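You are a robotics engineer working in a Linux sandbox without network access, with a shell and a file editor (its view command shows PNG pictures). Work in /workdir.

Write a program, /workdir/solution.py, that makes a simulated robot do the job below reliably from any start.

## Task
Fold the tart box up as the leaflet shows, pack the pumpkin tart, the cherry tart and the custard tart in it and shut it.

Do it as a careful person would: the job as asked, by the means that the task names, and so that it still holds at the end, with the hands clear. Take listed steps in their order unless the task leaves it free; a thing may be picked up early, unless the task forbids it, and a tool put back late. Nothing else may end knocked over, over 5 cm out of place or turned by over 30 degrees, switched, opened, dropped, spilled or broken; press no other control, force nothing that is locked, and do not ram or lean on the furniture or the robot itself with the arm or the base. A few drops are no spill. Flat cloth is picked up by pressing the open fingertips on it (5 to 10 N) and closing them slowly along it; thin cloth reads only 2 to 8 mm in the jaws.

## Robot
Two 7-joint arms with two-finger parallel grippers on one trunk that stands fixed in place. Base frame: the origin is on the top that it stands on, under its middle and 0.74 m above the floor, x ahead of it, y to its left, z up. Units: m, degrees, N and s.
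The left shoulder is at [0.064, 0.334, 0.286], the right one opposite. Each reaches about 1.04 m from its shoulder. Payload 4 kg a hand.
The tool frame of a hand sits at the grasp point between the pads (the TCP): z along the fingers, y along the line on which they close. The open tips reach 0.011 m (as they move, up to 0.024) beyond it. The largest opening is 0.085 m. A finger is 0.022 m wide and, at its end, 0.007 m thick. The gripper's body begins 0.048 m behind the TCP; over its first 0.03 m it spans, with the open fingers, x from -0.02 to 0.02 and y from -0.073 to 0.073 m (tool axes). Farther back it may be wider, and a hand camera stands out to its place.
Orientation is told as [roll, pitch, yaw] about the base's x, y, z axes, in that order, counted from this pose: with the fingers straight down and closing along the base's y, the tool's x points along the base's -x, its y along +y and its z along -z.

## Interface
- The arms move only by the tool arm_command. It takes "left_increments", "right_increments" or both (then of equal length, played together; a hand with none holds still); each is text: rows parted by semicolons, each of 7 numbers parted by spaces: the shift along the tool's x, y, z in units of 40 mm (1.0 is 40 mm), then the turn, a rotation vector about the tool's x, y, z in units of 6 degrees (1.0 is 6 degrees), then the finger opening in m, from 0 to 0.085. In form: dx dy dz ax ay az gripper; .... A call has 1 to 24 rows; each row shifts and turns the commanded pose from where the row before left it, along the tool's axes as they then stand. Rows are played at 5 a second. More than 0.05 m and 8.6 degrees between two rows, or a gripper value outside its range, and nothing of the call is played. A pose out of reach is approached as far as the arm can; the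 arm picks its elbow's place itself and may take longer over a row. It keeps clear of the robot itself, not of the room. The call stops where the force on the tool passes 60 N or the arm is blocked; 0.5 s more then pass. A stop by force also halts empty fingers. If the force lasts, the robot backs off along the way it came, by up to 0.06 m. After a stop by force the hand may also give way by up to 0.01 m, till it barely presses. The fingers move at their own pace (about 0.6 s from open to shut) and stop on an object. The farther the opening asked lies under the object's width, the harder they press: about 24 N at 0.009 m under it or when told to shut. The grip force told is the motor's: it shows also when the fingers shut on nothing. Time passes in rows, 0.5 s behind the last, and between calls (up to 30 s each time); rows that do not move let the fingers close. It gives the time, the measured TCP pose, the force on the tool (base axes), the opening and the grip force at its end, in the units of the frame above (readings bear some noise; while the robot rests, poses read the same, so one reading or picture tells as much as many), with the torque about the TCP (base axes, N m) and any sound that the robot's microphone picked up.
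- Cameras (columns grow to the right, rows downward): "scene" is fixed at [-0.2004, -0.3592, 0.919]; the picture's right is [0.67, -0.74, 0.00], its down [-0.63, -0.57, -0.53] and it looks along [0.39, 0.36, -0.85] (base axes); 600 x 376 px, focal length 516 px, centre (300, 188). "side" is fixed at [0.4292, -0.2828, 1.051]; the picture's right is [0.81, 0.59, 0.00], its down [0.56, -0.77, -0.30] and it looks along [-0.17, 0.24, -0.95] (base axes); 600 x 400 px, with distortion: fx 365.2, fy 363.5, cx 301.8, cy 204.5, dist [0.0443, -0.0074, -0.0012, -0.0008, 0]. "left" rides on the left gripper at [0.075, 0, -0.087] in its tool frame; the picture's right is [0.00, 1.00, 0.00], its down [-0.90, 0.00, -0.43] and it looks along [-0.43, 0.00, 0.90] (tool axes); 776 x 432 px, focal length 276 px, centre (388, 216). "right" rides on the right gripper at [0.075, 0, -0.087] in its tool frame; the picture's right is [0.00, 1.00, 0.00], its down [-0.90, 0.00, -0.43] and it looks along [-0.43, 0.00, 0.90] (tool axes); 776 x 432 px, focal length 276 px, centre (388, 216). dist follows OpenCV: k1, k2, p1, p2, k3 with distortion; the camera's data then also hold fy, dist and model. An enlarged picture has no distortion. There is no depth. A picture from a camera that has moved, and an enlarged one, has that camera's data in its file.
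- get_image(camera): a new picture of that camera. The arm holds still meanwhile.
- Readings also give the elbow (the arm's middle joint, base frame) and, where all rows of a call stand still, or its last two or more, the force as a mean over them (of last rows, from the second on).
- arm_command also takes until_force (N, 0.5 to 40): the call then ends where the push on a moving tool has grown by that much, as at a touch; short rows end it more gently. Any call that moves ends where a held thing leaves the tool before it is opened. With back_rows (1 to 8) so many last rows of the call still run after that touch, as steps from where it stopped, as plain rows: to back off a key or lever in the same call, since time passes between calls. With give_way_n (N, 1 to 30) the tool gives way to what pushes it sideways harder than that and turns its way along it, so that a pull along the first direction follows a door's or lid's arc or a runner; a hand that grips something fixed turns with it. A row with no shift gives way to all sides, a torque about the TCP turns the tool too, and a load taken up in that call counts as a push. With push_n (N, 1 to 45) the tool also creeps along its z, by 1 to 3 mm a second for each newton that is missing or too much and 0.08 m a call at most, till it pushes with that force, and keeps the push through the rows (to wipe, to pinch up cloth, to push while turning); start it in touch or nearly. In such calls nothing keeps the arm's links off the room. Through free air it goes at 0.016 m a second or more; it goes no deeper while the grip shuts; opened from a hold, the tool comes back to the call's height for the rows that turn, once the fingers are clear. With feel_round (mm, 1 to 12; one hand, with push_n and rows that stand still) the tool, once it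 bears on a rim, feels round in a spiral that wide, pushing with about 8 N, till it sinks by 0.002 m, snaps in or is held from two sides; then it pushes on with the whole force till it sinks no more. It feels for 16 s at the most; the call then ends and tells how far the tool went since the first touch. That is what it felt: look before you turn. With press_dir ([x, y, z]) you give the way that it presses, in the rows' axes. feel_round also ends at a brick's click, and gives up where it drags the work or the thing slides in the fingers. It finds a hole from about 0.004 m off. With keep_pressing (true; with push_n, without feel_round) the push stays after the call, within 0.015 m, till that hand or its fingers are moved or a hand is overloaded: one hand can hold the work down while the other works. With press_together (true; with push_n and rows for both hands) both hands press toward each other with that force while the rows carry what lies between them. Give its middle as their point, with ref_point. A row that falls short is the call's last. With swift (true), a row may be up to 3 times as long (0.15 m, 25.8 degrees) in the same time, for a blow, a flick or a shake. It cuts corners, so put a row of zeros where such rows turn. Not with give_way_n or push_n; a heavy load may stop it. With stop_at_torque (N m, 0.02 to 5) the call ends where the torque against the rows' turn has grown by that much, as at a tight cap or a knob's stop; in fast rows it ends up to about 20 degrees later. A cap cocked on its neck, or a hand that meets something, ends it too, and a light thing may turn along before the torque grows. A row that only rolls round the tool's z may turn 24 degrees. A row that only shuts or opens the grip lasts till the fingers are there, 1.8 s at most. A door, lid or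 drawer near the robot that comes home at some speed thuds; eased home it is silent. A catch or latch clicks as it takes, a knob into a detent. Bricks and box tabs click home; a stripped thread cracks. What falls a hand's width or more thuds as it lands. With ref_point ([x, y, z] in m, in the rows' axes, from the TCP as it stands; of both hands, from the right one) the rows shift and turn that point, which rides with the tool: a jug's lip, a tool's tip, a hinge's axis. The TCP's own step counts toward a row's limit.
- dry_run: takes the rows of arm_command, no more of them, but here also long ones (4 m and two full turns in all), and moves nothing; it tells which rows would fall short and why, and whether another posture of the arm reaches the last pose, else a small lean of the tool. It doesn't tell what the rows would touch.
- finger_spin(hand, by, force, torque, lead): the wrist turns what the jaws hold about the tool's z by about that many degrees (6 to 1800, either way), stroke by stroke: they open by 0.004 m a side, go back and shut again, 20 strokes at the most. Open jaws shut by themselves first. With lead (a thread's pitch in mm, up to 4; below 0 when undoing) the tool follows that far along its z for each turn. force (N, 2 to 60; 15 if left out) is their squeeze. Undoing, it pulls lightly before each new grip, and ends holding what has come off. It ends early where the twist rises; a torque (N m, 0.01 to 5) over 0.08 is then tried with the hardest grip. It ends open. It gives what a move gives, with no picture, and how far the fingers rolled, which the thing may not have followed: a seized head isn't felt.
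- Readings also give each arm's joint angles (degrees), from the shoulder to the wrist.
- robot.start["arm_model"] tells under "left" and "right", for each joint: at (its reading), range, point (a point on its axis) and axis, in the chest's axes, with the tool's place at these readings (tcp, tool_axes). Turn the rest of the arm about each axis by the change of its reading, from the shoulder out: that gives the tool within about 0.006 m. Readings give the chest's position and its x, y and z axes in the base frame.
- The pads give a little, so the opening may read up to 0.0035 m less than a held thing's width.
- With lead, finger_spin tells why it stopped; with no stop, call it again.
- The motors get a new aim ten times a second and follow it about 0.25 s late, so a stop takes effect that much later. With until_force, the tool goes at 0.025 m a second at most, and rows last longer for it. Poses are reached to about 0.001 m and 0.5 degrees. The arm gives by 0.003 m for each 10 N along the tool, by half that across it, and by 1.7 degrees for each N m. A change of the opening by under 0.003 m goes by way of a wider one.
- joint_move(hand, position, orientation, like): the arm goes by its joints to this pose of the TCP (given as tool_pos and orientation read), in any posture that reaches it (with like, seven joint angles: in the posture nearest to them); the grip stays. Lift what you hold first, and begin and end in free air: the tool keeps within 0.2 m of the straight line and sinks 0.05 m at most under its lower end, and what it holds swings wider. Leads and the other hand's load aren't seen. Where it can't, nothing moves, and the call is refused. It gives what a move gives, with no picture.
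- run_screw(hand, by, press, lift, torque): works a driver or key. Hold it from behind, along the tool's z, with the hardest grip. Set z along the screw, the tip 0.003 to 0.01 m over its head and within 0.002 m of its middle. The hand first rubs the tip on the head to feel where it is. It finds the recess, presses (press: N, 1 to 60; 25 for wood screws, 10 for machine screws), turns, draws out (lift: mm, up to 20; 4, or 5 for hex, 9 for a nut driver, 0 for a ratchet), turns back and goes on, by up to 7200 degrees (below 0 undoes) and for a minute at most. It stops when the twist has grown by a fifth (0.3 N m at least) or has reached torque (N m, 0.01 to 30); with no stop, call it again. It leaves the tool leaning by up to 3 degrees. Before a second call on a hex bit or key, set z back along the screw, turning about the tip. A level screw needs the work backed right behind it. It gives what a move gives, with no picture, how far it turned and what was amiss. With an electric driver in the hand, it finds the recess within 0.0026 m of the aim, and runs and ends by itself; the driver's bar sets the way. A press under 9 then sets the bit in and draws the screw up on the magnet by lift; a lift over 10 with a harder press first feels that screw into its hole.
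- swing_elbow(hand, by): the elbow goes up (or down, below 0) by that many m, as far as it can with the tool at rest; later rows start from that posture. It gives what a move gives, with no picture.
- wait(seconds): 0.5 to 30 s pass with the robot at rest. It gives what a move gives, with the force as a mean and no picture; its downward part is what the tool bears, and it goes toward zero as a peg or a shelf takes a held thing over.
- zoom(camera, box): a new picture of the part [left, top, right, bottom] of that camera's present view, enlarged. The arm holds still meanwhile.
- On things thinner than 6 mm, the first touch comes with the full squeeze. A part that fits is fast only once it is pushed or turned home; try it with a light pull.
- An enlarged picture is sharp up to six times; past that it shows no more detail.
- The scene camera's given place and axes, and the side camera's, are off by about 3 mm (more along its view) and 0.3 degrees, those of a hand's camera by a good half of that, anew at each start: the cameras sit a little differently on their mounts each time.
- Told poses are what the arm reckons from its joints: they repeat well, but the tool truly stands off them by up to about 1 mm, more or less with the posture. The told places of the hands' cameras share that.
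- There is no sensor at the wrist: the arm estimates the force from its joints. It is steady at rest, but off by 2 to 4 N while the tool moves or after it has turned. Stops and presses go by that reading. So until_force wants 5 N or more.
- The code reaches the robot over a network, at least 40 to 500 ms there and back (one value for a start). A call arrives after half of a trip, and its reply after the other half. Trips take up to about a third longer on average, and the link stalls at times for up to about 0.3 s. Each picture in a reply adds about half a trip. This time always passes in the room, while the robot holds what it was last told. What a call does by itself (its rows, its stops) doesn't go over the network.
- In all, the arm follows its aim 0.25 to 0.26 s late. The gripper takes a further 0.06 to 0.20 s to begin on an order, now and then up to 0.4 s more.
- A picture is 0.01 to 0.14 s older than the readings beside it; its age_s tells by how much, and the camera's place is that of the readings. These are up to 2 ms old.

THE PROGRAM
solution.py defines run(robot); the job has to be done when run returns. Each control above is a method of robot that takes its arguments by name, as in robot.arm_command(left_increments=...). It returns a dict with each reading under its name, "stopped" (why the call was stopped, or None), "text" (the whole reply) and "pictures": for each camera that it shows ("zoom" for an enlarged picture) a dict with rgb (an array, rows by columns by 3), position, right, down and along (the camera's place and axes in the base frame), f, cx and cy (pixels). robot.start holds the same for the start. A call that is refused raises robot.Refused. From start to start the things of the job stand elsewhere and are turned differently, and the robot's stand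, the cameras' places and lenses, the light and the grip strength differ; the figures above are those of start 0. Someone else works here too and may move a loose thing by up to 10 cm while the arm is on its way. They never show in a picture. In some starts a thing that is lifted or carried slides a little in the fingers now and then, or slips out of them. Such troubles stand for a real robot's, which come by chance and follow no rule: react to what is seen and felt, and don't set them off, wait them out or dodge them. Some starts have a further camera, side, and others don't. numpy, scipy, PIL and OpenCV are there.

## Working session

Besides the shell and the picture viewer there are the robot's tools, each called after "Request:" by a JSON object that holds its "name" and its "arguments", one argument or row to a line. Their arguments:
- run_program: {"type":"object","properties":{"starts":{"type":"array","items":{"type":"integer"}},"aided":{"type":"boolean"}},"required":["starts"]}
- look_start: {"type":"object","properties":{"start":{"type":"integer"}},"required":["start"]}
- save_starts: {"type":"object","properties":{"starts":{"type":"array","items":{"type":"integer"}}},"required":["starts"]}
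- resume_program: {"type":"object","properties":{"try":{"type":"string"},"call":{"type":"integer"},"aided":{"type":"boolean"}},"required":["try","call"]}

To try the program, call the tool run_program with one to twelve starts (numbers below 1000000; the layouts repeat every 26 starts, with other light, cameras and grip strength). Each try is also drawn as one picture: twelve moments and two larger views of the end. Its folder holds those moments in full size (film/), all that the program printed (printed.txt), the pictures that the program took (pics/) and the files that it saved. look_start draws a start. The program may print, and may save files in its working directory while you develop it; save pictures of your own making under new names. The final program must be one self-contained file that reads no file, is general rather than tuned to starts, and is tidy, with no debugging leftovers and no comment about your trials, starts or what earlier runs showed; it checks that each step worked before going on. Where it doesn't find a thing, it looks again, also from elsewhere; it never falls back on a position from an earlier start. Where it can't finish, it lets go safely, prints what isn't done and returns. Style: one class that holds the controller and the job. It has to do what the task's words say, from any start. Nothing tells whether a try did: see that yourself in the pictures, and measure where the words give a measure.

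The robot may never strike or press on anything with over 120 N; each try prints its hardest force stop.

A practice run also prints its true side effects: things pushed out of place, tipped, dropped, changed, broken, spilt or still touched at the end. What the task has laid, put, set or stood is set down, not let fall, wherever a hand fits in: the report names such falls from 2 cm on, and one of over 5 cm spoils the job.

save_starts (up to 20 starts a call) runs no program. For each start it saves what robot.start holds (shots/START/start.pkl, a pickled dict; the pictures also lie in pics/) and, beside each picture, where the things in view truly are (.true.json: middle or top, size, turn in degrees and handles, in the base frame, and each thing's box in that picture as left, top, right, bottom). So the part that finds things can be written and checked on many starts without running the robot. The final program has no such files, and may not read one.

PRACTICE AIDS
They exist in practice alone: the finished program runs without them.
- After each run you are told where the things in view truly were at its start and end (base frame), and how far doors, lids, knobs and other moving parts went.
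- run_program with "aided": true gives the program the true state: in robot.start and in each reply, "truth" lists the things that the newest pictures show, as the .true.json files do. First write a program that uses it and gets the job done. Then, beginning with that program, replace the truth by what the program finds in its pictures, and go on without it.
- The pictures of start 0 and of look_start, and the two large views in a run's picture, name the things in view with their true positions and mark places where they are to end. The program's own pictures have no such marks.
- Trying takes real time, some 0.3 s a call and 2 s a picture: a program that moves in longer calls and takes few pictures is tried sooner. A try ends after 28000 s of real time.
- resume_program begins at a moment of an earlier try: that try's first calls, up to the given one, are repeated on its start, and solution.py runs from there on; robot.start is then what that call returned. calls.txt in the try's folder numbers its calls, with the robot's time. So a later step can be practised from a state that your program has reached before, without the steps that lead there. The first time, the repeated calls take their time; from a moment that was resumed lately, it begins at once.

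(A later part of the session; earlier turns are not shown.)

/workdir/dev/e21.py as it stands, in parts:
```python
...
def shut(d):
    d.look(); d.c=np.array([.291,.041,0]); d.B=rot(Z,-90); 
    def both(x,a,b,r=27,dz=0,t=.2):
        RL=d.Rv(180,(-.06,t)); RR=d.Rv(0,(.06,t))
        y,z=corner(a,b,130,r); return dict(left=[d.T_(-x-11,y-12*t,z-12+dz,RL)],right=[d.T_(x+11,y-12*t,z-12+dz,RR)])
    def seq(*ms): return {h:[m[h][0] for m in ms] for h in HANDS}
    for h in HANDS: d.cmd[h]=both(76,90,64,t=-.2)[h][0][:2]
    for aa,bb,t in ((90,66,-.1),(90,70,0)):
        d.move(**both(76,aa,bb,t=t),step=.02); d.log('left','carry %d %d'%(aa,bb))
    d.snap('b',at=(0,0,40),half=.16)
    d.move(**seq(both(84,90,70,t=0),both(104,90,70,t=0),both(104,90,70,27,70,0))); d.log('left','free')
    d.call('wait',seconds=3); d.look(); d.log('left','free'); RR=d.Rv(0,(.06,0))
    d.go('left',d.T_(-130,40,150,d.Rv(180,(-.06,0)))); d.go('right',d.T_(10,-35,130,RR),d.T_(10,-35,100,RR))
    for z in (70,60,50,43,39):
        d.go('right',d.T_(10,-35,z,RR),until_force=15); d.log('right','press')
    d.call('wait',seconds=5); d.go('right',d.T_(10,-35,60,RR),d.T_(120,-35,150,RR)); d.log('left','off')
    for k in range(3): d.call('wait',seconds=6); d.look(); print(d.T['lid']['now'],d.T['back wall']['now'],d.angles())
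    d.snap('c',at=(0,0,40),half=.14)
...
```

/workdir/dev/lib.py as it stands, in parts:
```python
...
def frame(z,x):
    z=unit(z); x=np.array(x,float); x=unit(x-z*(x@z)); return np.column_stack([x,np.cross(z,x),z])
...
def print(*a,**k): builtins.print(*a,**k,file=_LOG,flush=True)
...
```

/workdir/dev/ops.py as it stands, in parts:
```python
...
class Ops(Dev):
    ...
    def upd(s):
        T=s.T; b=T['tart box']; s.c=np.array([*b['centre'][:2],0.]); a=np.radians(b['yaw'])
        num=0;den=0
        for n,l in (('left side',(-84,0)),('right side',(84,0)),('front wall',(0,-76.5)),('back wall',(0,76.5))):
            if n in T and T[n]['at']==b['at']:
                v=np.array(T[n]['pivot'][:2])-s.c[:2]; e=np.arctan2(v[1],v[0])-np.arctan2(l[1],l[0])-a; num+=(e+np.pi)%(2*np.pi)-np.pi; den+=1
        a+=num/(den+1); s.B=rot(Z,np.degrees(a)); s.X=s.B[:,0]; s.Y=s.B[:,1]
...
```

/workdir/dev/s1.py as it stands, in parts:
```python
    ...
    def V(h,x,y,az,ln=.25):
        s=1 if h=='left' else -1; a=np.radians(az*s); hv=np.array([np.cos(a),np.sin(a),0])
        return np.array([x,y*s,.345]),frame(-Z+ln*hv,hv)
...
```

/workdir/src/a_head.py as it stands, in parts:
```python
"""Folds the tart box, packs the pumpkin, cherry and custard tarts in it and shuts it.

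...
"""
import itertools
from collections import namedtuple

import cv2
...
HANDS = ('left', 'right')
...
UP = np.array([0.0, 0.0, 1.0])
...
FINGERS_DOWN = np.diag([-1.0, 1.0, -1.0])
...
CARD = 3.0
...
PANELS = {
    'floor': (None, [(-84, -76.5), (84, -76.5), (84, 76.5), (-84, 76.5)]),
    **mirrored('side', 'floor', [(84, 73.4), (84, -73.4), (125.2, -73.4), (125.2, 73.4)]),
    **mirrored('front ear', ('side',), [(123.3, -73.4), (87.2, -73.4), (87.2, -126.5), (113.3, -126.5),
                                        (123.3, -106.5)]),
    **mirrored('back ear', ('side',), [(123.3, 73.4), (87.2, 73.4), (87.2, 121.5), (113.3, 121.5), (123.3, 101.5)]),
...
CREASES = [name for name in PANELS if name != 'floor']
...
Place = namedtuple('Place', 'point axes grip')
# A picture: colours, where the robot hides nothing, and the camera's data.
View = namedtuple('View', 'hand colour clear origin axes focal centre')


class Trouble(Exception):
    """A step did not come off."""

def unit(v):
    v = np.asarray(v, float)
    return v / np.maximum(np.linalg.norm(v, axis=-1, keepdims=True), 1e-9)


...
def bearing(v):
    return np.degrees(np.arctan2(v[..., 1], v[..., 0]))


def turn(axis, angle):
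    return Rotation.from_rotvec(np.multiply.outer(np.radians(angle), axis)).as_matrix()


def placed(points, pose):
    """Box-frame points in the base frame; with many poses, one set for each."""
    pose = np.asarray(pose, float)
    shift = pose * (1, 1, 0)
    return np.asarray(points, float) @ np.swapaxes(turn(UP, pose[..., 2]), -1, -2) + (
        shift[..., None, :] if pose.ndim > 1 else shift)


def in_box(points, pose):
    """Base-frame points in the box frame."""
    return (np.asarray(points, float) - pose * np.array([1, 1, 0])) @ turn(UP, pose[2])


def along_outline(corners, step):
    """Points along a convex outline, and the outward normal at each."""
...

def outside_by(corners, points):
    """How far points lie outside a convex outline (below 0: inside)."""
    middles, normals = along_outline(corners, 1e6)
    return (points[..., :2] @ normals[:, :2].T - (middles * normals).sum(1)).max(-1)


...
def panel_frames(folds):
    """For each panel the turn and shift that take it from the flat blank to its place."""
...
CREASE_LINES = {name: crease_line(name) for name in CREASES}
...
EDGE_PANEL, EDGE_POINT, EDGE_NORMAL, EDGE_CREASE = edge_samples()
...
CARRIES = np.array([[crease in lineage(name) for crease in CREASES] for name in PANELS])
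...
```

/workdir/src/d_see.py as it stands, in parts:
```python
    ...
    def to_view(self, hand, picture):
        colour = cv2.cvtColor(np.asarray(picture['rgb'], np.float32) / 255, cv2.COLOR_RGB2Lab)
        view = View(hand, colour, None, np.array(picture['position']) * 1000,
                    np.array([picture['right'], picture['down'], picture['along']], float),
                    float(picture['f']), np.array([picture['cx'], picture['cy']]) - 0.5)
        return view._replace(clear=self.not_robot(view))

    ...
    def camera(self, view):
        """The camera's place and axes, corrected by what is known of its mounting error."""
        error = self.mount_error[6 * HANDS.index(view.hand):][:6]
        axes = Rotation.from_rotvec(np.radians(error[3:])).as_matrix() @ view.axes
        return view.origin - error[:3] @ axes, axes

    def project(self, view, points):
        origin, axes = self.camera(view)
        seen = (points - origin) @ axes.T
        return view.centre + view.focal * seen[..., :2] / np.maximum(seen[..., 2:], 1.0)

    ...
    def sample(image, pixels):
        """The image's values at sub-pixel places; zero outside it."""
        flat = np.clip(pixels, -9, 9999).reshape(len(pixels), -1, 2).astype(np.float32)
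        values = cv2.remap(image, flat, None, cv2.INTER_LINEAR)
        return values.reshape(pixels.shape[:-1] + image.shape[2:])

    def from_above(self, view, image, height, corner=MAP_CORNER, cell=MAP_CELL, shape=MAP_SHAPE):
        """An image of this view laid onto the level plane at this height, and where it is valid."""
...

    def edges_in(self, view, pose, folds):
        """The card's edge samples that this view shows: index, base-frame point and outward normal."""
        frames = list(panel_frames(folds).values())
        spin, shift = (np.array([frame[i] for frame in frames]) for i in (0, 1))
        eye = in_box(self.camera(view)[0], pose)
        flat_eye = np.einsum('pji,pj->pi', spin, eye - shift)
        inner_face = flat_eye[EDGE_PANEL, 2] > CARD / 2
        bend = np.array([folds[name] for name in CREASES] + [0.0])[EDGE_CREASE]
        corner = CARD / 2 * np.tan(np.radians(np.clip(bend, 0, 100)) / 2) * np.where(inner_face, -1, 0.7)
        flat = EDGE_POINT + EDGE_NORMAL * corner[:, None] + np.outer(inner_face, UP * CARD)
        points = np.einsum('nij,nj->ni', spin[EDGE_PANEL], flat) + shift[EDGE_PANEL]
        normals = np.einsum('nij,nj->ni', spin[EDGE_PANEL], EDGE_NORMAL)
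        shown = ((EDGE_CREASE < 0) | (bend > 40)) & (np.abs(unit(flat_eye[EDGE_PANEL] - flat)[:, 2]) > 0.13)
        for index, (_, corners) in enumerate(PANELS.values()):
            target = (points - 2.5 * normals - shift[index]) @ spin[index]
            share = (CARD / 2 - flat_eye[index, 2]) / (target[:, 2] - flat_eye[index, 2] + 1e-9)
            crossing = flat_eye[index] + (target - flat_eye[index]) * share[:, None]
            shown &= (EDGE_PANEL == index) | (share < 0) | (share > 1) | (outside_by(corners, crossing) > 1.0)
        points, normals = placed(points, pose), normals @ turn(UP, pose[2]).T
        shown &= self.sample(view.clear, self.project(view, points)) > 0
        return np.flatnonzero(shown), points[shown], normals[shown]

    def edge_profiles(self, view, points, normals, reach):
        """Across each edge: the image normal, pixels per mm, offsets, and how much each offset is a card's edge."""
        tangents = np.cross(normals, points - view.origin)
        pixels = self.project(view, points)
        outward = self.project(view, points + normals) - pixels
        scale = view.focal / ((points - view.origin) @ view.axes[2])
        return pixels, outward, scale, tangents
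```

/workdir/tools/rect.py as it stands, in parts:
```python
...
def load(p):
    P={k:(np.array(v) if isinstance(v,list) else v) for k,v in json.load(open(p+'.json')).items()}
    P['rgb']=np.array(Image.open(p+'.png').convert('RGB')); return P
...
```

View /workdir/pics/m.png

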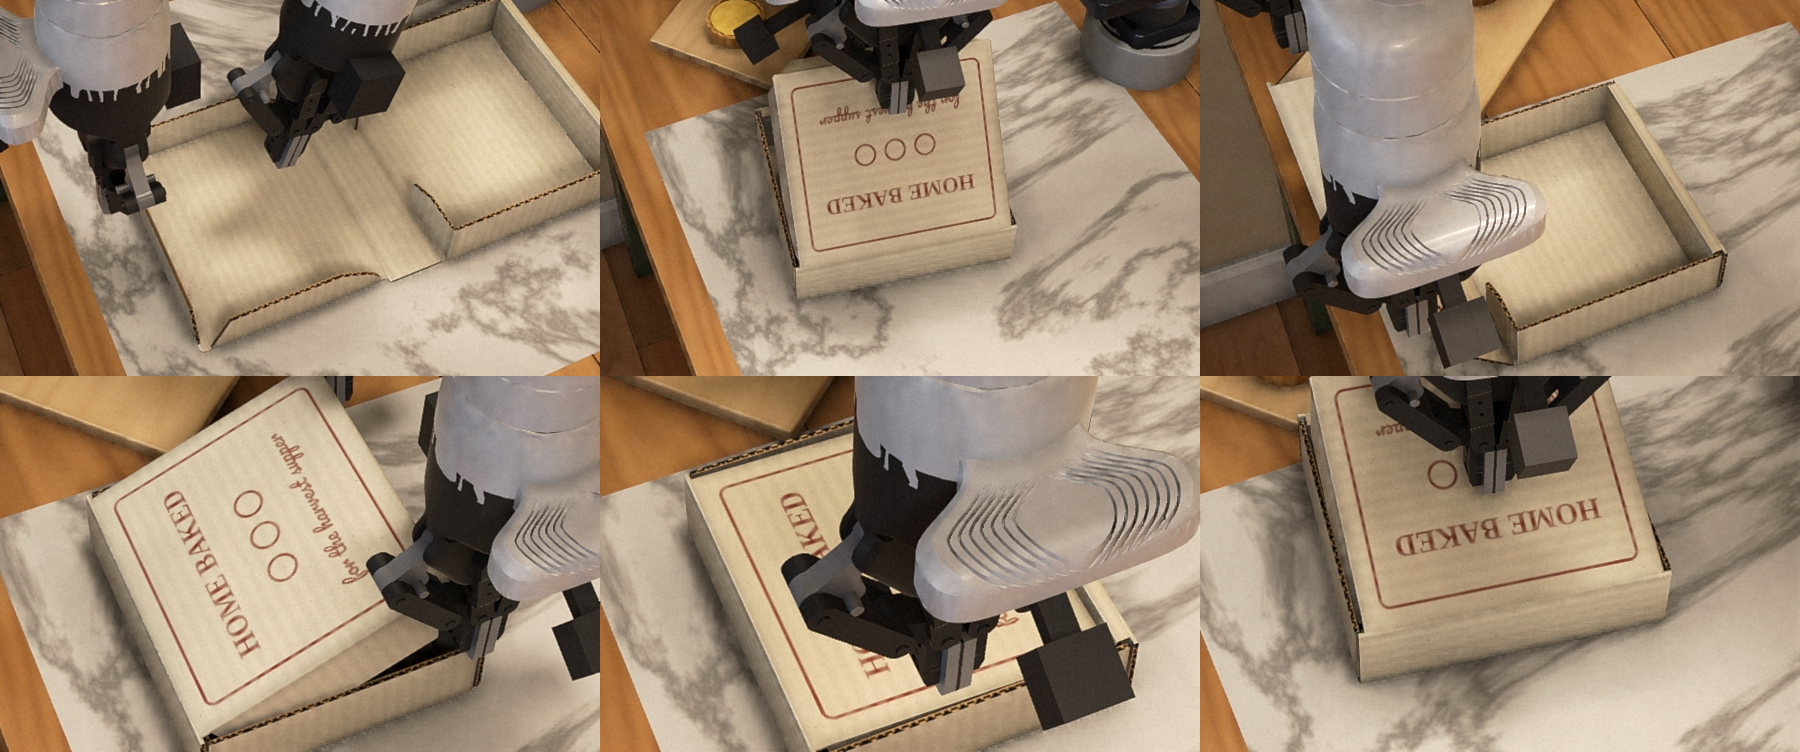

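```bash
cd /workdir; python3 - <<'E'
s=open('src/a_head.py').read()
s=s.replace('''import itertools
from collections import namedtuple
''','''import functools
import itertools
from collections import namedtuple
''')
s=s.replace('''def outside_by(corners, points):
    """How far points lie outside a convex outline (below 0: inside)."""
    middles, normals = along_outline(corners, 1e6)
    return (points[..., :2] @ normals[:, :2].T - (middles * normals).sum(1)).max(-1)
''','''@functools.lru_cache(None)
def half_planes(corners):
    middles, normals = along_outline(corners, 1e6)
    return normals[:, :2].T, (middles * normals).sum(1)


def outside_by(corners, points):
    """How far points lie outside a convex outline (below 0: inside)."""
    normals, offsets = half_planes(tuple(corners))
    return (points[..., :2] @ normals - offsets).max(-1)
''')
s=s.replace('''View = namedtuple('View', 'hand colour clear origin axes focal centre')
''','''View = namedtuple('View', 'hand colour clear origin axes focal centre')
# Edge samples as one view shows them: their index, base-frame point, pixel, outward image normal,
# pixels per mm, and the width in pixels of the card's dark cut face beyond them.
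Edges = namedtuple('Edges', 'index point pixel across scale band')
''')
open('src/a_head.py','w').write(s)
s=open('src/d_see.py').read()
s=s[:s.index('    def edges_in')]
s+='''    def edges_in(self, view, pose, folds):
        """The card's edge samples that this view shows."""
        frames = list(panel_frames(folds).values())
        spin, shift = (np.array([frame[i] for frame in frames]) for i in (0, 1))
        origin, axes = self.camera(view)
        eyes = np.einsum('pji,pj->pi', spin, in_box(origin, pose) - shift)
        inner_face = eyes[EDGE_PANEL, 2] > CARD / 2
        bend = np.array([folds[name] for name in CREASES] + [0.0])[EDGE_CREASE]
        corner = CARD / 2 * np.tan(np.radians(np.clip(bend, 0, 100)) / 2) * np.where(inner_face, -1, 0.7)
        flat = EDGE_POINT + EDGE_NORMAL * corner[:, None] + np.outer(inner_face, UP * CARD)
        sight = unit(eyes[EDGE_PANEL] - flat)
        cut_face = (EDGE_CREASE < 0) & ((sight * EDGE_NORMAL).sum(1) > 0.05)
        shown = cut_face | (((EDGE_CREASE < 0) | (bend > 40)) & (np.abs(sight[:, 2]) > 0.15))
        spins = spin[EDGE_PANEL]
        points = np.einsum('nij,nj->ni', spins, flat) + shift[EDGE_PANEL]
        normals = np.einsum('nij,nj->ni', spins, EDGE_NORMAL)
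        for index, (_, corners) in enumerate(PANELS.values()):
            target = (points - np.where(cut_face, 0.0, 2.5)[:, None] * normals - shift[index]) @ spin[index]
            share = (CARD / 2 - eyes[index, 2]) / (target[:, 2] - eyes[index, 2] + 1e-9)
            crossing = eyes[index] + (target - eyes[index]) * share[:, None]
            shown &= (EDGE_PANEL == index) | (share < 0) | (share > 1) | (outside_by(corners, crossing) > 1.0)
        through = spins[:, :, 2] * np.where(inner_face, -CARD, CARD)[:, None] * cut_face[:, None]
        pixel, along, out, back = (self.project(view, placed(points + step, pose))
                                   for step in (0, np.cross(normals, spins[:, :, 2]), normals + through, through))
        across = unit((along - pixel)[:, ::-1] * (1, -1))
        across *= np.sign((across * (out - pixel)).sum(1, keepdims=True))
        for offset in (-4, 4):
            shown &= self.sample(view.clear, pixel + offset * across) > 0
        points = placed(points, pose)
        scale = view.focal / np.maximum((points - origin) @ axes[2], 1.0)
        band = ((back - pixel) * across).sum(1)
        return Edges(np.flatnonzero(shown), *(one[shown] for one in (points, pixel, across, scale, band)))

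    def edge_strength(self, view, edges, reach):
        """Pixel offsets across each edge, and how much the picture looks like that edge at each."""
        count = int(np.ceil(2 * np.clip(reach * np.median(edges.scale), 1.0, 40)))
        width = np.clip(np.round(2 * edges.band), 3, 24).astype(int)[:, None]
        steps = (np.arange(-count - 4, count + width.max() + 4) + 0.5) / 2
        tangent = edges.across[:, ::-1] * (1, -1) * edges.scale[:, None]
        line = edges.pixel[:, None] + steps[None, :, None] * edges.across[:, None]
        profile = sum(self.sample(view.colour, line + slide * tangent[:, None]) for slide in (-2, -1, 0, 1, 2)) / 5
        total = np.pad(np.cumsum(profile, 1), ((0, 0), (1, 0), (0, 0)))
        rows, at = np.arange(len(width))[:, None], np.arange(2 * count + 1)[None] + 4
        inside, band, beyond = ((total[rows, end] - total[rows, start]) / (end - start)[..., None]
                                for start, end in ((at - 3, at), (at, at + width), (at + width, at + width + 3)))
        paleness = np.array([1.0, -1.0, 0.0])
        dark_band = (inside - band) @ paleness + 0.5 * np.clip((beyond - band) @ paleness, 0, None)
        step = np.linalg.norm((inside - band) * (0.7, 1.4, 1.4), axis=-1)
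        contrast = np.where(edges.band[:, None] > 0.8, np.clip(dark_band, 0, None), step)
        strength = contrast / (contrast + 12) * (0.25 + 0.75 * self.cardness(view.hand, inside))
        return np.arange(-count, count + 1) / 2, strength

    def cardness(self, hand, colour):
        """How much a colour is the card's, whatever the brightness."""
        tint = colour[..., 1:] / (colour[..., :1] + 16)
        return np.exp(-(((tint - self.card_tint[hand]) / (0.09, 0.13)) ** 2).sum(-1))

    def match_edges(self, view, edges, reach):
        """For each edge the pixel offset at which it is seen, and the strength there."""
        offsets, strength = self.edge_strength(view, edges, reach)
        span = np.maximum(reach * edges.scale, 1.5)[:, None]
        best = np.argmax((strength * np.exp(-0.5 * (offsets / span) ** 2))[:, 1:-1], 1) + 1
        left, peak, right = (strength[np.arange(len(best)), best + i] for i in (-1, 0, 1))
        nudge = np.clip((right - left) / np.maximum(2 * (2 * peak - left - right), 1e-4), -1, 1)
        return offsets[best] + nudge / 2, peak

    def fit_box(self, views, pose, folds, slack, reaches, learn=False):
        """Fits the box pose, its folds (within `slack`) and the cameras' mounting errors to the views.

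        Returns the pose, the folds, the share of edges that agree, and the pose's uncertainty in mm.
        """
        creases, mounts = slice(3, 3 + len(CREASES)), slice(3 + len(CREASES), 15 + len(CREASES))
        size = mounts.stop + 3 * len(views)
        known_error, pose = self.mount_error.copy(), np.array(pose, float)
        start = np.r_[pose, [folds[name] for name in CREASES], known_error, np.zeros(3 * len(views))]
        spread = np.r_[30, 30, 10, [slack[name] for name in CREASES], np.full(12, np.inf), [0.5] * 3 * len(views)]
        prior = np.diag(1 / spread ** 2)
        prior[mounts, mounts] = self.mount_information
        state = start.copy()
        for reach in reaches:
            information, pull, agree, count = prior.copy(), prior @ (start - state), 0.0, 0
            frames = panel_frames(folds)
            pivots = placed([frames[n][0] @ CREASE_LINES[n][0] + frames[n][1] for n in CREASES], pose)
            hinges = np.array([frames[n][0] @ CREASE_LINES[n][1] for n in CREASES]) @ turn(UP, pose[2]).T
            for number, view in enumerate(views):
                own = slice(mounts.stop + 3 * number, mounts.stop + 3 * number + 3)
                view = view._replace(origin=view.origin - state[own])
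                edges = self.edges_in(view, pose, folds)
                if len(edges.index) < 10:
                    continue
                offset, strength = self.match_edges(view, edges, reach)
                origin, axes = self.camera(view)
                seen = (edges.point - origin) @ axes.T
                # The edge's shift in mm for a shift of its point, in the camera's and in the base's axes.
                lens = np.column_stack([edges.across, -(edges.across * seen[:, :2]).sum(1) / seen[:, 2]])
                base = lens @ axes
                slope = np.zeros((len(offset), size))
                slope[:, :2], slope[:, own] = base[:, :2], base
                slope[:, 2] = np.radians(np.cross(edges.point - pose * (1, 1, 0), base)[:, 2])
                slope[:, creases] = CARRIES[EDGE_PANEL[edges.index]] * np.radians(
                    (np.cross(hinges, edges.point[:, None] - pivots) * base[:, None]).sum(-1))
                first = mounts.start + 6 * HANDS.index(view.hand)
                slope[:, first:first + 6] = np.hstack([lens, np.radians(np.cross(seen, lens))])
                miss = offset / edges.scale
                noise = 0.6 + 0.7 / edges.scale
                weight = (np.clip(strength / 0.35, 0, 1) ** 2 * np.where(EDGE_CREASE[edges.index] < 0, 1.0, 0.25)
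                          / (1 + (miss / (0.3 * reach + 0.3 / edges.scale)) ** 2) ** 2 / noise ** 2 / 2)
                information += slope.T @ (slope * weight[:, None])
                pull += slope.T @ (weight * miss)
                cut = EDGE_CREASE[edges.index] < 0
                agree += (cut & (strength > 0.15) & (np.abs(miss) < 0.6 + 0.6 / edges.scale)).sum()
                count += cut.sum()
            state += np.linalg.solve(information, pull)
            pose, folds = state[:3].copy(), dict(zip(CREASES, state[creases]))
            self.mount_error = state[mounts].copy()
        covariance = np.linalg.inv(information)
        agreement = agree / max(count, 60)
        if learn and agreement > 0.55:
            self.mount_information = np.linalg.inv(covariance[mounts, mounts])
        else:
            self.mount_error = known_error
        doubt = np.sqrt(covariance[0, 0] + covariance[1, 1] + covariance[2, 2] * np.radians(120) ** 2)
        return pose, folds, agreement, doubt

    def scan_folds(self, views, pose, folds, ranges):
        """The folds with the named creases set to those of their angles at which the edges show best."""
        moving = CARRIES[:, [CREASES.index(name) for name in ranges]].any(1)
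        best = (-1.0, folds)
        for angles in itertools.product(*ranges.values()):
            trial, total, count = {**folds, **dict(zip(ranges, angles))}, 0.0, 0
            for view in views:
                edges = self.edges_in(view, pose, trial)
                keep = moving[EDGE_PANEL[edges.index]] & (EDGE_CREASE[edges.index] < 0)
                if keep.any():
                    total += self.edge_strength(view, Edges(*(one[keep] for one in edges)), 1.6)[1].max(1).sum()
                    count += keep.sum()
            best = max(best, (total / (count + 8), trial), key=lambda pair: pair[0])
        return best[1], best[0]

    def search_box(self, views, folds, centre, half, yaws):
        """The likeliest box poses within `half` of `centre`, from a sweep over place and yaw."""
        cell, margin, bins = 2.0, 330.0, 8
        points, normals = [], []
        frames = list(panel_frames(folds).values())
        for panel, point, normal in zip(*(one[EDGE_CREASE < 0] for one in (EDGE_PANEL, EDGE_POINT, EDGE_NORMAL))):
            spin, shift = frames[panel]
            tangent = spin @ np.cross(normal, UP)
            if abs(tangent[2]) < 0.3:
                points.append(spin @ (point + UP * CARD / 2) + shift)
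                normals.append(bearing(tangent) + 90)
        points, normals = np.array(points), np.array(normals)
        levels, level_of = np.unique(np.round((points[:, 2] - 2) / 8) * 8 + 2, return_inverse=True)
        corner = np.asarray(centre, float) - half - margin
        shape = tuple(2 * np.ceil((np.asarray(half) + margin) / cell).astype(int))
        maps = []
        for level in levels:
            total, seen = np.zeros((bins, shape[0] // 2, shape[1] // 2), np.float32), 0.6
            for view in views:
                laid, valid = self.from_above(view, view.colour, level, corner, cell, shape)
                laid = cv2.GaussianBlur(laid, (0, 0), 0.8) * np.float32([0.7, 1.4, 1.4])
                dx, dy = np.gradient(laid, axis=(0, 1))
                xx, xy, yy = ((p * q).sum(-1) for p, q in ((dx, dx), (dx, dy), (dy, dy)))
                for k, angle in enumerate(np.arange(bins) * 2 * np.pi / bins):
                    aligned = ((xx - yy) * np.cos(angle) + 2 * xy * np.sin(angle)) / (xx + yy + 6) * valid
                    total[k] += cv2.dilate(aligned.astype(np.float32), np.ones((3, 3), np.uint8))[::2, ::2]
                seen = seen + valid[::2, ::2]
            maps.append(total / seen)
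        rows, columns = (np.asarray(half) / cell).astype(int)
        scores = np.zeros((len(yaws), rows, columns), np.float32)
        for score, yaw in zip(scores, yaws):
            cells = np.round((placed(points, (margin, margin, yaw))[:, :2]) / (2 * cell)).astype(int)
            kinds = np.round((normals + yaw) * bins / 180).astype(int) % bins
            for (row, column), kind, level in zip(cells, kinds, level_of):
                score += maps[level][kind, row:row + rows, column:column + columns]
        peaks = np.argwhere(scores == ndimage.maximum_filter(scores, 7))
        peaks = peaks[np.argsort(-scores[tuple(peaks.T)])[:4]]
        return [np.array([*(corner + margin + 2 * cell * peak[1:]), yaws[peak[0]]]) for peak in peaks]

    def learn_tint(self, views, pose):
        """Takes the card's tint for each camera from the flat blank."""
        spots = placed([(x, y, CARD) for x in range(-70, 71, 20) for y in range(-150, 280, 20)], pose)
        for hand in HANDS:
            colours = np.vstack([self.sample(view.colour, pixels)[self.sample(view.clear, pixels) > 0]
                                 for view in views if view.hand == hand for pixels in [self.project(view, spots)]])
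            if len(colours) > 30:
                self.card_tint[hand] = np.median(colours[:, 1:] / (colours[:, :1] + 16), 0)

'''
open('src/d_see.py','w').write(s)
E
cat > tools/base.py <<'E'
# offline harness: builds the class from src parts
import pickle,numpy as np,glob,time,cv2
from PIL import Image
np.set_printoptions(precision=2,suppress=True,linewidth=200)
def source(parts=None):
    fs=sorted(glob.glob('/workdir/src/[a-y]_*.py')); return ''.join(open(f).read() for f in fs)
open('/workdir/tools/_built.py','w').write(source())
from _built import *
import _built as M
class Fake:
    def __init__(s,start): s.start=start
    class Refused(Exception): pass
def new(s=0):
    return M.TartBoxPacker(Fake(pickle.load(open(f'/workdir/shots/{s%26}/start.pkl','rb'))))
def views_of(P,raw):
    out=[]
    for v in raw:
        if v['cam'] in HANDS: P.state.update(v['r']); out.append(P.to_view(v['cam'],v))
    return out
def true_pose(T):
    b=T['tart box']; A=[];Bq=[]
    for n,l in (('left side',(-84,0)),('right side',(84,0)),('front wall',(0,-76.5)),('back wall',(0,76.5))):
        if n in T and T[n]['at']==b['at']: A.append(l); Bq.append(np.array(T[n]['pivot'][:2])*1000)
    A=np.array(A+[(0,0)],float); Bq=np.array(Bq+[np.array(b['centre'][:2])*1000]); a=np.radians(b['yaw']); A0=A-A.mean(0); B0=Bq-Bq.mean(0)
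    r=A0@np.array([[np.cos(a),np.sin(a)],[-np.sin(a),np.cos(a)]]); a+=(r[:,0]*B0[:,1]-r[:,1]*B0[:,0]).sum()/((A0**2).sum()+3400)
    c=Bq.mean(0)-A.mean(0)@np.array([[np.cos(a),np.sin(a)],[-np.sin(a),np.cos(a)]])
    return np.array([*c,np.degrees(a)])
def overlay(P,v,pose,folds,reach=2,k=1):
    im=(cv2.cvtColor(v.colour,cv2.COLOR_Lab2RGB)*255).clip(0,255).astype(np.uint8); im[v.clear==0]//=2; im[v.clear==0,2]+=50
    im=cv2.resize(im,None,fx=k,fy=k,interpolation=cv2.INTER_CUBIC); e=P.edges_in(v,pose,folds)
    if len(e.index):
        off,st=P.match_edges(v,e,reach)
        for p,o,s,sc in zip(e.pixel,off,st,e.scale):
            cv2.circle(im,tuple(np.round(((p+.5)*k-.5)*8).astype(int)),8,(0,200,0) if s>.15 and abs(o/sc)<.6+.6/sc else (255,0,0),-1,cv2.LINE_AA,3)
    return im
E
cat > src/b_ctl.py <<'E'
class TartBoxPacker:
    """The controller and the job."""

    def __init__(self, robot):
        self.robot = robot
        self.state = dict(robot.start)
        chest = np.array(self.state['chest position'])
        self.shoulder = {hand: (chest + np.array(robot.start['arm_model'][hand]['point'][0]) * (1, 1, 0)) * 1000
                         for hand in HANDS}
        self.mount_error = np.zeros(12)
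        self.mount_information = np.diag(np.tile([2.0, 2.0, 4.0, 0.2, 0.2, 0.2], 2) ** -2.0)
        self.card_tint = {hand: np.array([0.01, 0.22]) for hand in HANDS}

    def reading(self, hand, name):
        return np.array(self.state[f'{hand}_{name}'], float)

    def measured(self, hand):
        axes = Rotation.from_euler('xyz', self.reading(hand, 'orientation'), degrees=True).as_matrix() @ FINGERS_DOWN
        return Place(self.reading(hand, 'tool_pos') * 1000, axes,
                     float(np.clip(self.reading(hand, 'grip_width') * 1000, 0, 85)))

E
cat > tools/t_flat.py <<'E'
from base import *
ims=[]
for s in (0,1,4,5,7,8,19,22,25):
    D=pickle.load(open(f'/workdir/runs/045_start{s}/survey.pkl','rb')); P=new(s); t=time.time(); V=views_of(P,D['views']); t1=time.time()
    folds={n:0. for n in CREASES}; slack={n:.3 for n in CREASES}
    C=P.search_box(V,folds,(250,0),np.array([260,440]),np.arange(-180,180,2.5)); t2=time.time()
    R=[P.fit_box(V,c,folds,slack,(8,5,3,2)) for c in C]; best=max(R,key=lambda r:r[2]); P.learn_tint(V,best[0])
    r=P.fit_box(V,best[0],folds,slack,(4,3,2,2,1.5),True); tp=true_pose(D['T'])
    print(s,np.array([x[2] for x in R]),'err',r[0]-tp,'%.2f %.2f'%r[2:],P.mount_error,*P.card_tint.values(),'%.1f %.1f %.1f'%(t1-t,t2-t1,time.time()-t2))
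    if s in (7,25): ims.append(np.hstack([overlay(P,V[i],r[0],r[1]) for i in (2,4)])); ims.append(np.hstack([overlay(P,V[i],r[0],r[1]) for i in (1,5)]))
Image.fromarray(np.vstack(ims)).save('/workdir/pics/m.png')
E
cd tools; python3 t_flat.py
```

```text
0 [0.88 0.41 0.13 0.15] err [ 0.79 -0.71 -0.1 ] 0.87 0.63 [ 1.17  0.66 -5.28 -0.05  0.04  0.1  -1.51  1.03 -0.33 -0.08 -0.09 -0.13] [0.01 0.2 ] [0.03 0.18] 0.5 1.0 0.6
1 [0.88 0.61 0.05 0.06] err [-0.95 -0.64  0.14] 0.89 0.72 [ 0.27 -1.15  2.35  0.18  0.03  0.02 -0.24 -0.81 -0.02  0.04  0.    0.12] [-0.   0.2] [0.02 0.23] 0.4 0.9 0.5
4 [0.87 0.42 0.08 0.04] err [-1.47  1.08 -0.06] 0.86 0.66 [-0.15 -0.82 -0.75 -0.07  0.05 -0.26 -0.34  0.13 -1.95 -0.04 -0.08  0.11] [0.05 0.23] [0.03 0.22] 0.4 1.0 0.6
5 [0.9  0.5  0.28 0.18] err [-0.14  0.75  0.16] 0.92 0.50 [-0.48  0.82  1.61 -0.14 -0.05  0.11 -0.42 -0.67  0.02 -0.02  0.03  0.07] [0.02 0.26] [0.02 0.25] 0.5 0.9 0.6
7 [0.81 0.13 0.19 0.19] err [-0.59 -0.22  0.02] 0.84 0.70 [ 0.72 -0.36  1.03 -0.01  0.03  0.02 -0.95  1.46  2.2  -0.13 -0.08  0.  ] [0.02 0.16] [-0.04  0.15] 0.4 0.9 0.6
8 [0.91 0.47 0.14 0.13] err [-0.91 -0.02  0.53] 0.91 0.67 [ 0.55  0.16 -3.26  0.01 -0.03  0.14 -0.   -0.31  4.4  -0.04 -0.08  0.06] [0.   0.19] [0.03 0.21] 0.5 1.0 0.6
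19 [0.8  0.33 0.24 0.21] err [-0.32  0.5   0.02] 0.81 0.71 [-1.81  0.29  0.41  0.03 -0.03 -0.18 -0.8  -0.28  0.24 -0.02  0.1  -0.  ] [0.01 0.15] [0.05 0.21] 0.4 0.9 0.6
22 [0.6  0.24 0.06 0.01] err [-0.69  0.42  0.  ] 0.81 0.74 [-0.29  0.17  2.87 -0.04  0.08 -0.01  0.01 -0.11  1.6   0.01  0.06 -0.13] [0.02 0.11] [0.03 0.15] 0.4 0.9 0.6
25 [0.82 0.14 0.48 0.15] err [-0.72 -0.02 -0.24] 0.84 0.64 [ 1.72  0.13  0.05 -0.01  0.15 -0.02 -0.19  0.69  3.34  0.03  0.04  0.08] [0.01 0.18] [-0.    0.14] 0.5 0.9 0.6
```

View /workdir/pics/m.png

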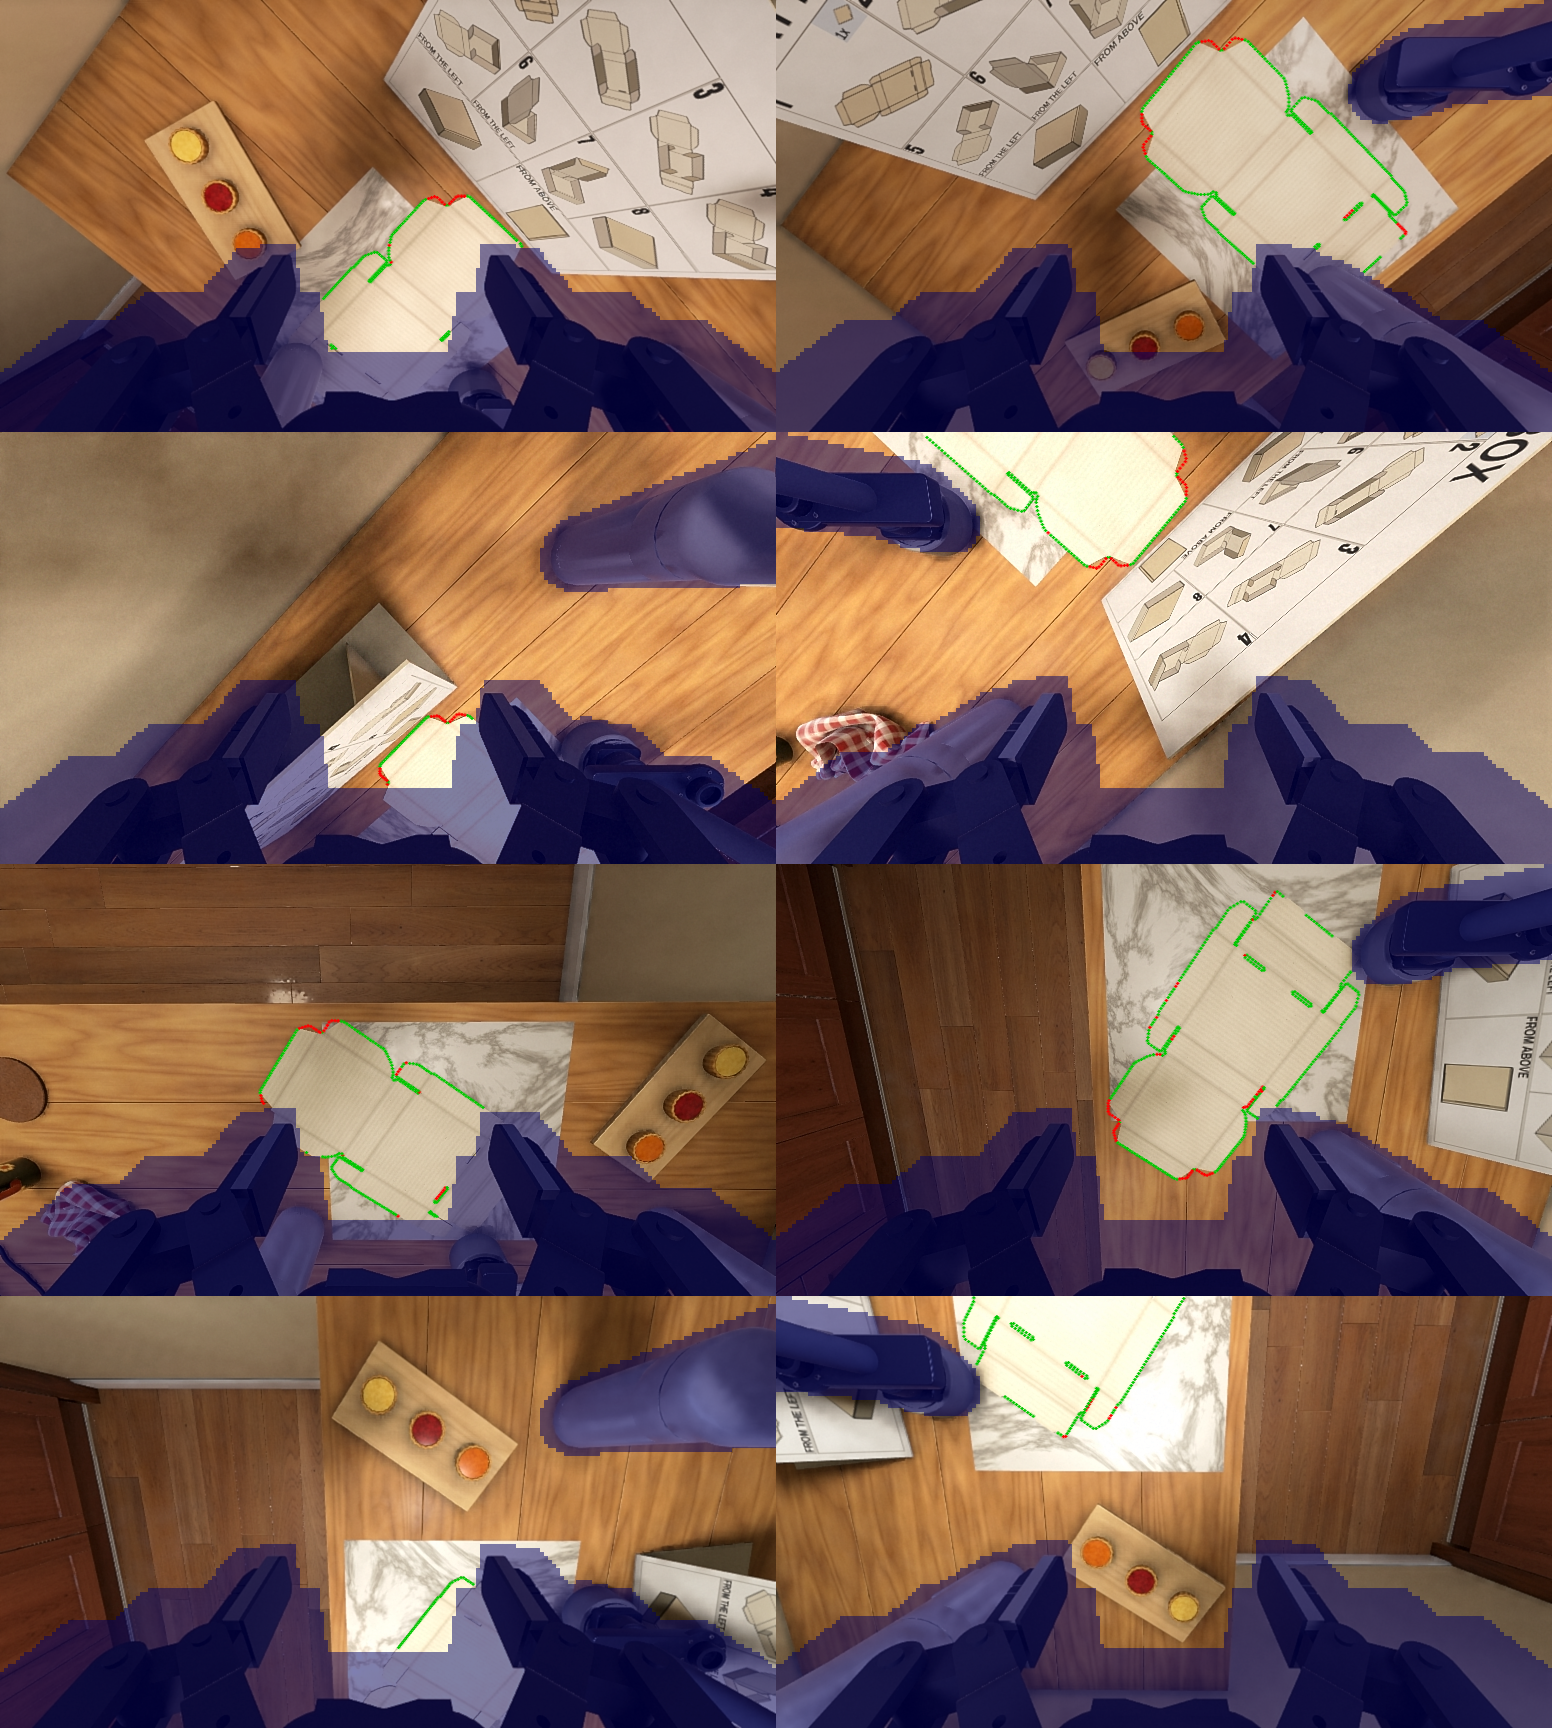

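```bash
cd /workdir/tools; cat > t_mean.py <<'E'
from base import *
k=4; ys,xs=np.mgrid[305:-180:-1/k,-135:135:1/k]; acc=0;n=1e-6
for s in (0,1,4,5,7,8,19,22,25):
    D=pickle.load(open(f'/workdir/runs/045_start{s}/survey.pkl','rb')); P=new(s); V=views_of(P,D['views'])
    folds={n:0. for n in CREASES}; slack={n:.3 for n in CREASES}; tp=true_pose(D['T']); P.learn_tint(V,tp)
    r=P.fit_box(V,tp,folds,slack,(4,3,2,2,1.5),True)
    for v in V:
        px=P.project(v,placed(np.dstack([xs,ys,0*xs+3]).reshape(-1,3),r[0]).reshape(*xs.shape,3)); m=P.sample(v.clear,px)[...,None]
        acc=acc+m*P.sample(v.colour,px); n=n+m
im=(cv2.cvtColor((acc/n).astype(np.float32),cv2.COLOR_Lab2RGB)*255).clip(0,255).astype(np.uint8)
im=np.clip((im.astype(float)-120)*2.2,0,255).astype(np.uint8)
for nme,(p,c) in PANELS.items():
    c=np.array(c); q=np.column_stack([(c[:,0]+135)*k,(305-c[:,1])*k])
    if c[:,0].mean()>=0: cv2.polylines(im,[np.round(q).astype(int)],True,(0,0,255),1)
for y in range(-180,305,10): cv2.putText(im,str(y),(0,(305-y)*k+4),0,.4,(255,0,0)); cv2.line(im,(30,(305-y)*k),(40,(305-y)*k),(255,0,0))
for x in range(-130,135,10):
    for y0 in (10,990): cv2.putText(im,str(x),((x+135)*k-10,y0),0,.35,(255,0,0)); cv2.line(im,((x+135)*k,y0),((x+135)*k,y0+10),(255,0,0))
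Image.fromarray(np.hstack([im[:970],im[970:1940]])).save('/workdir/pics/m.png')
E
python3 t_mean.py
```

```text
(no output)
```

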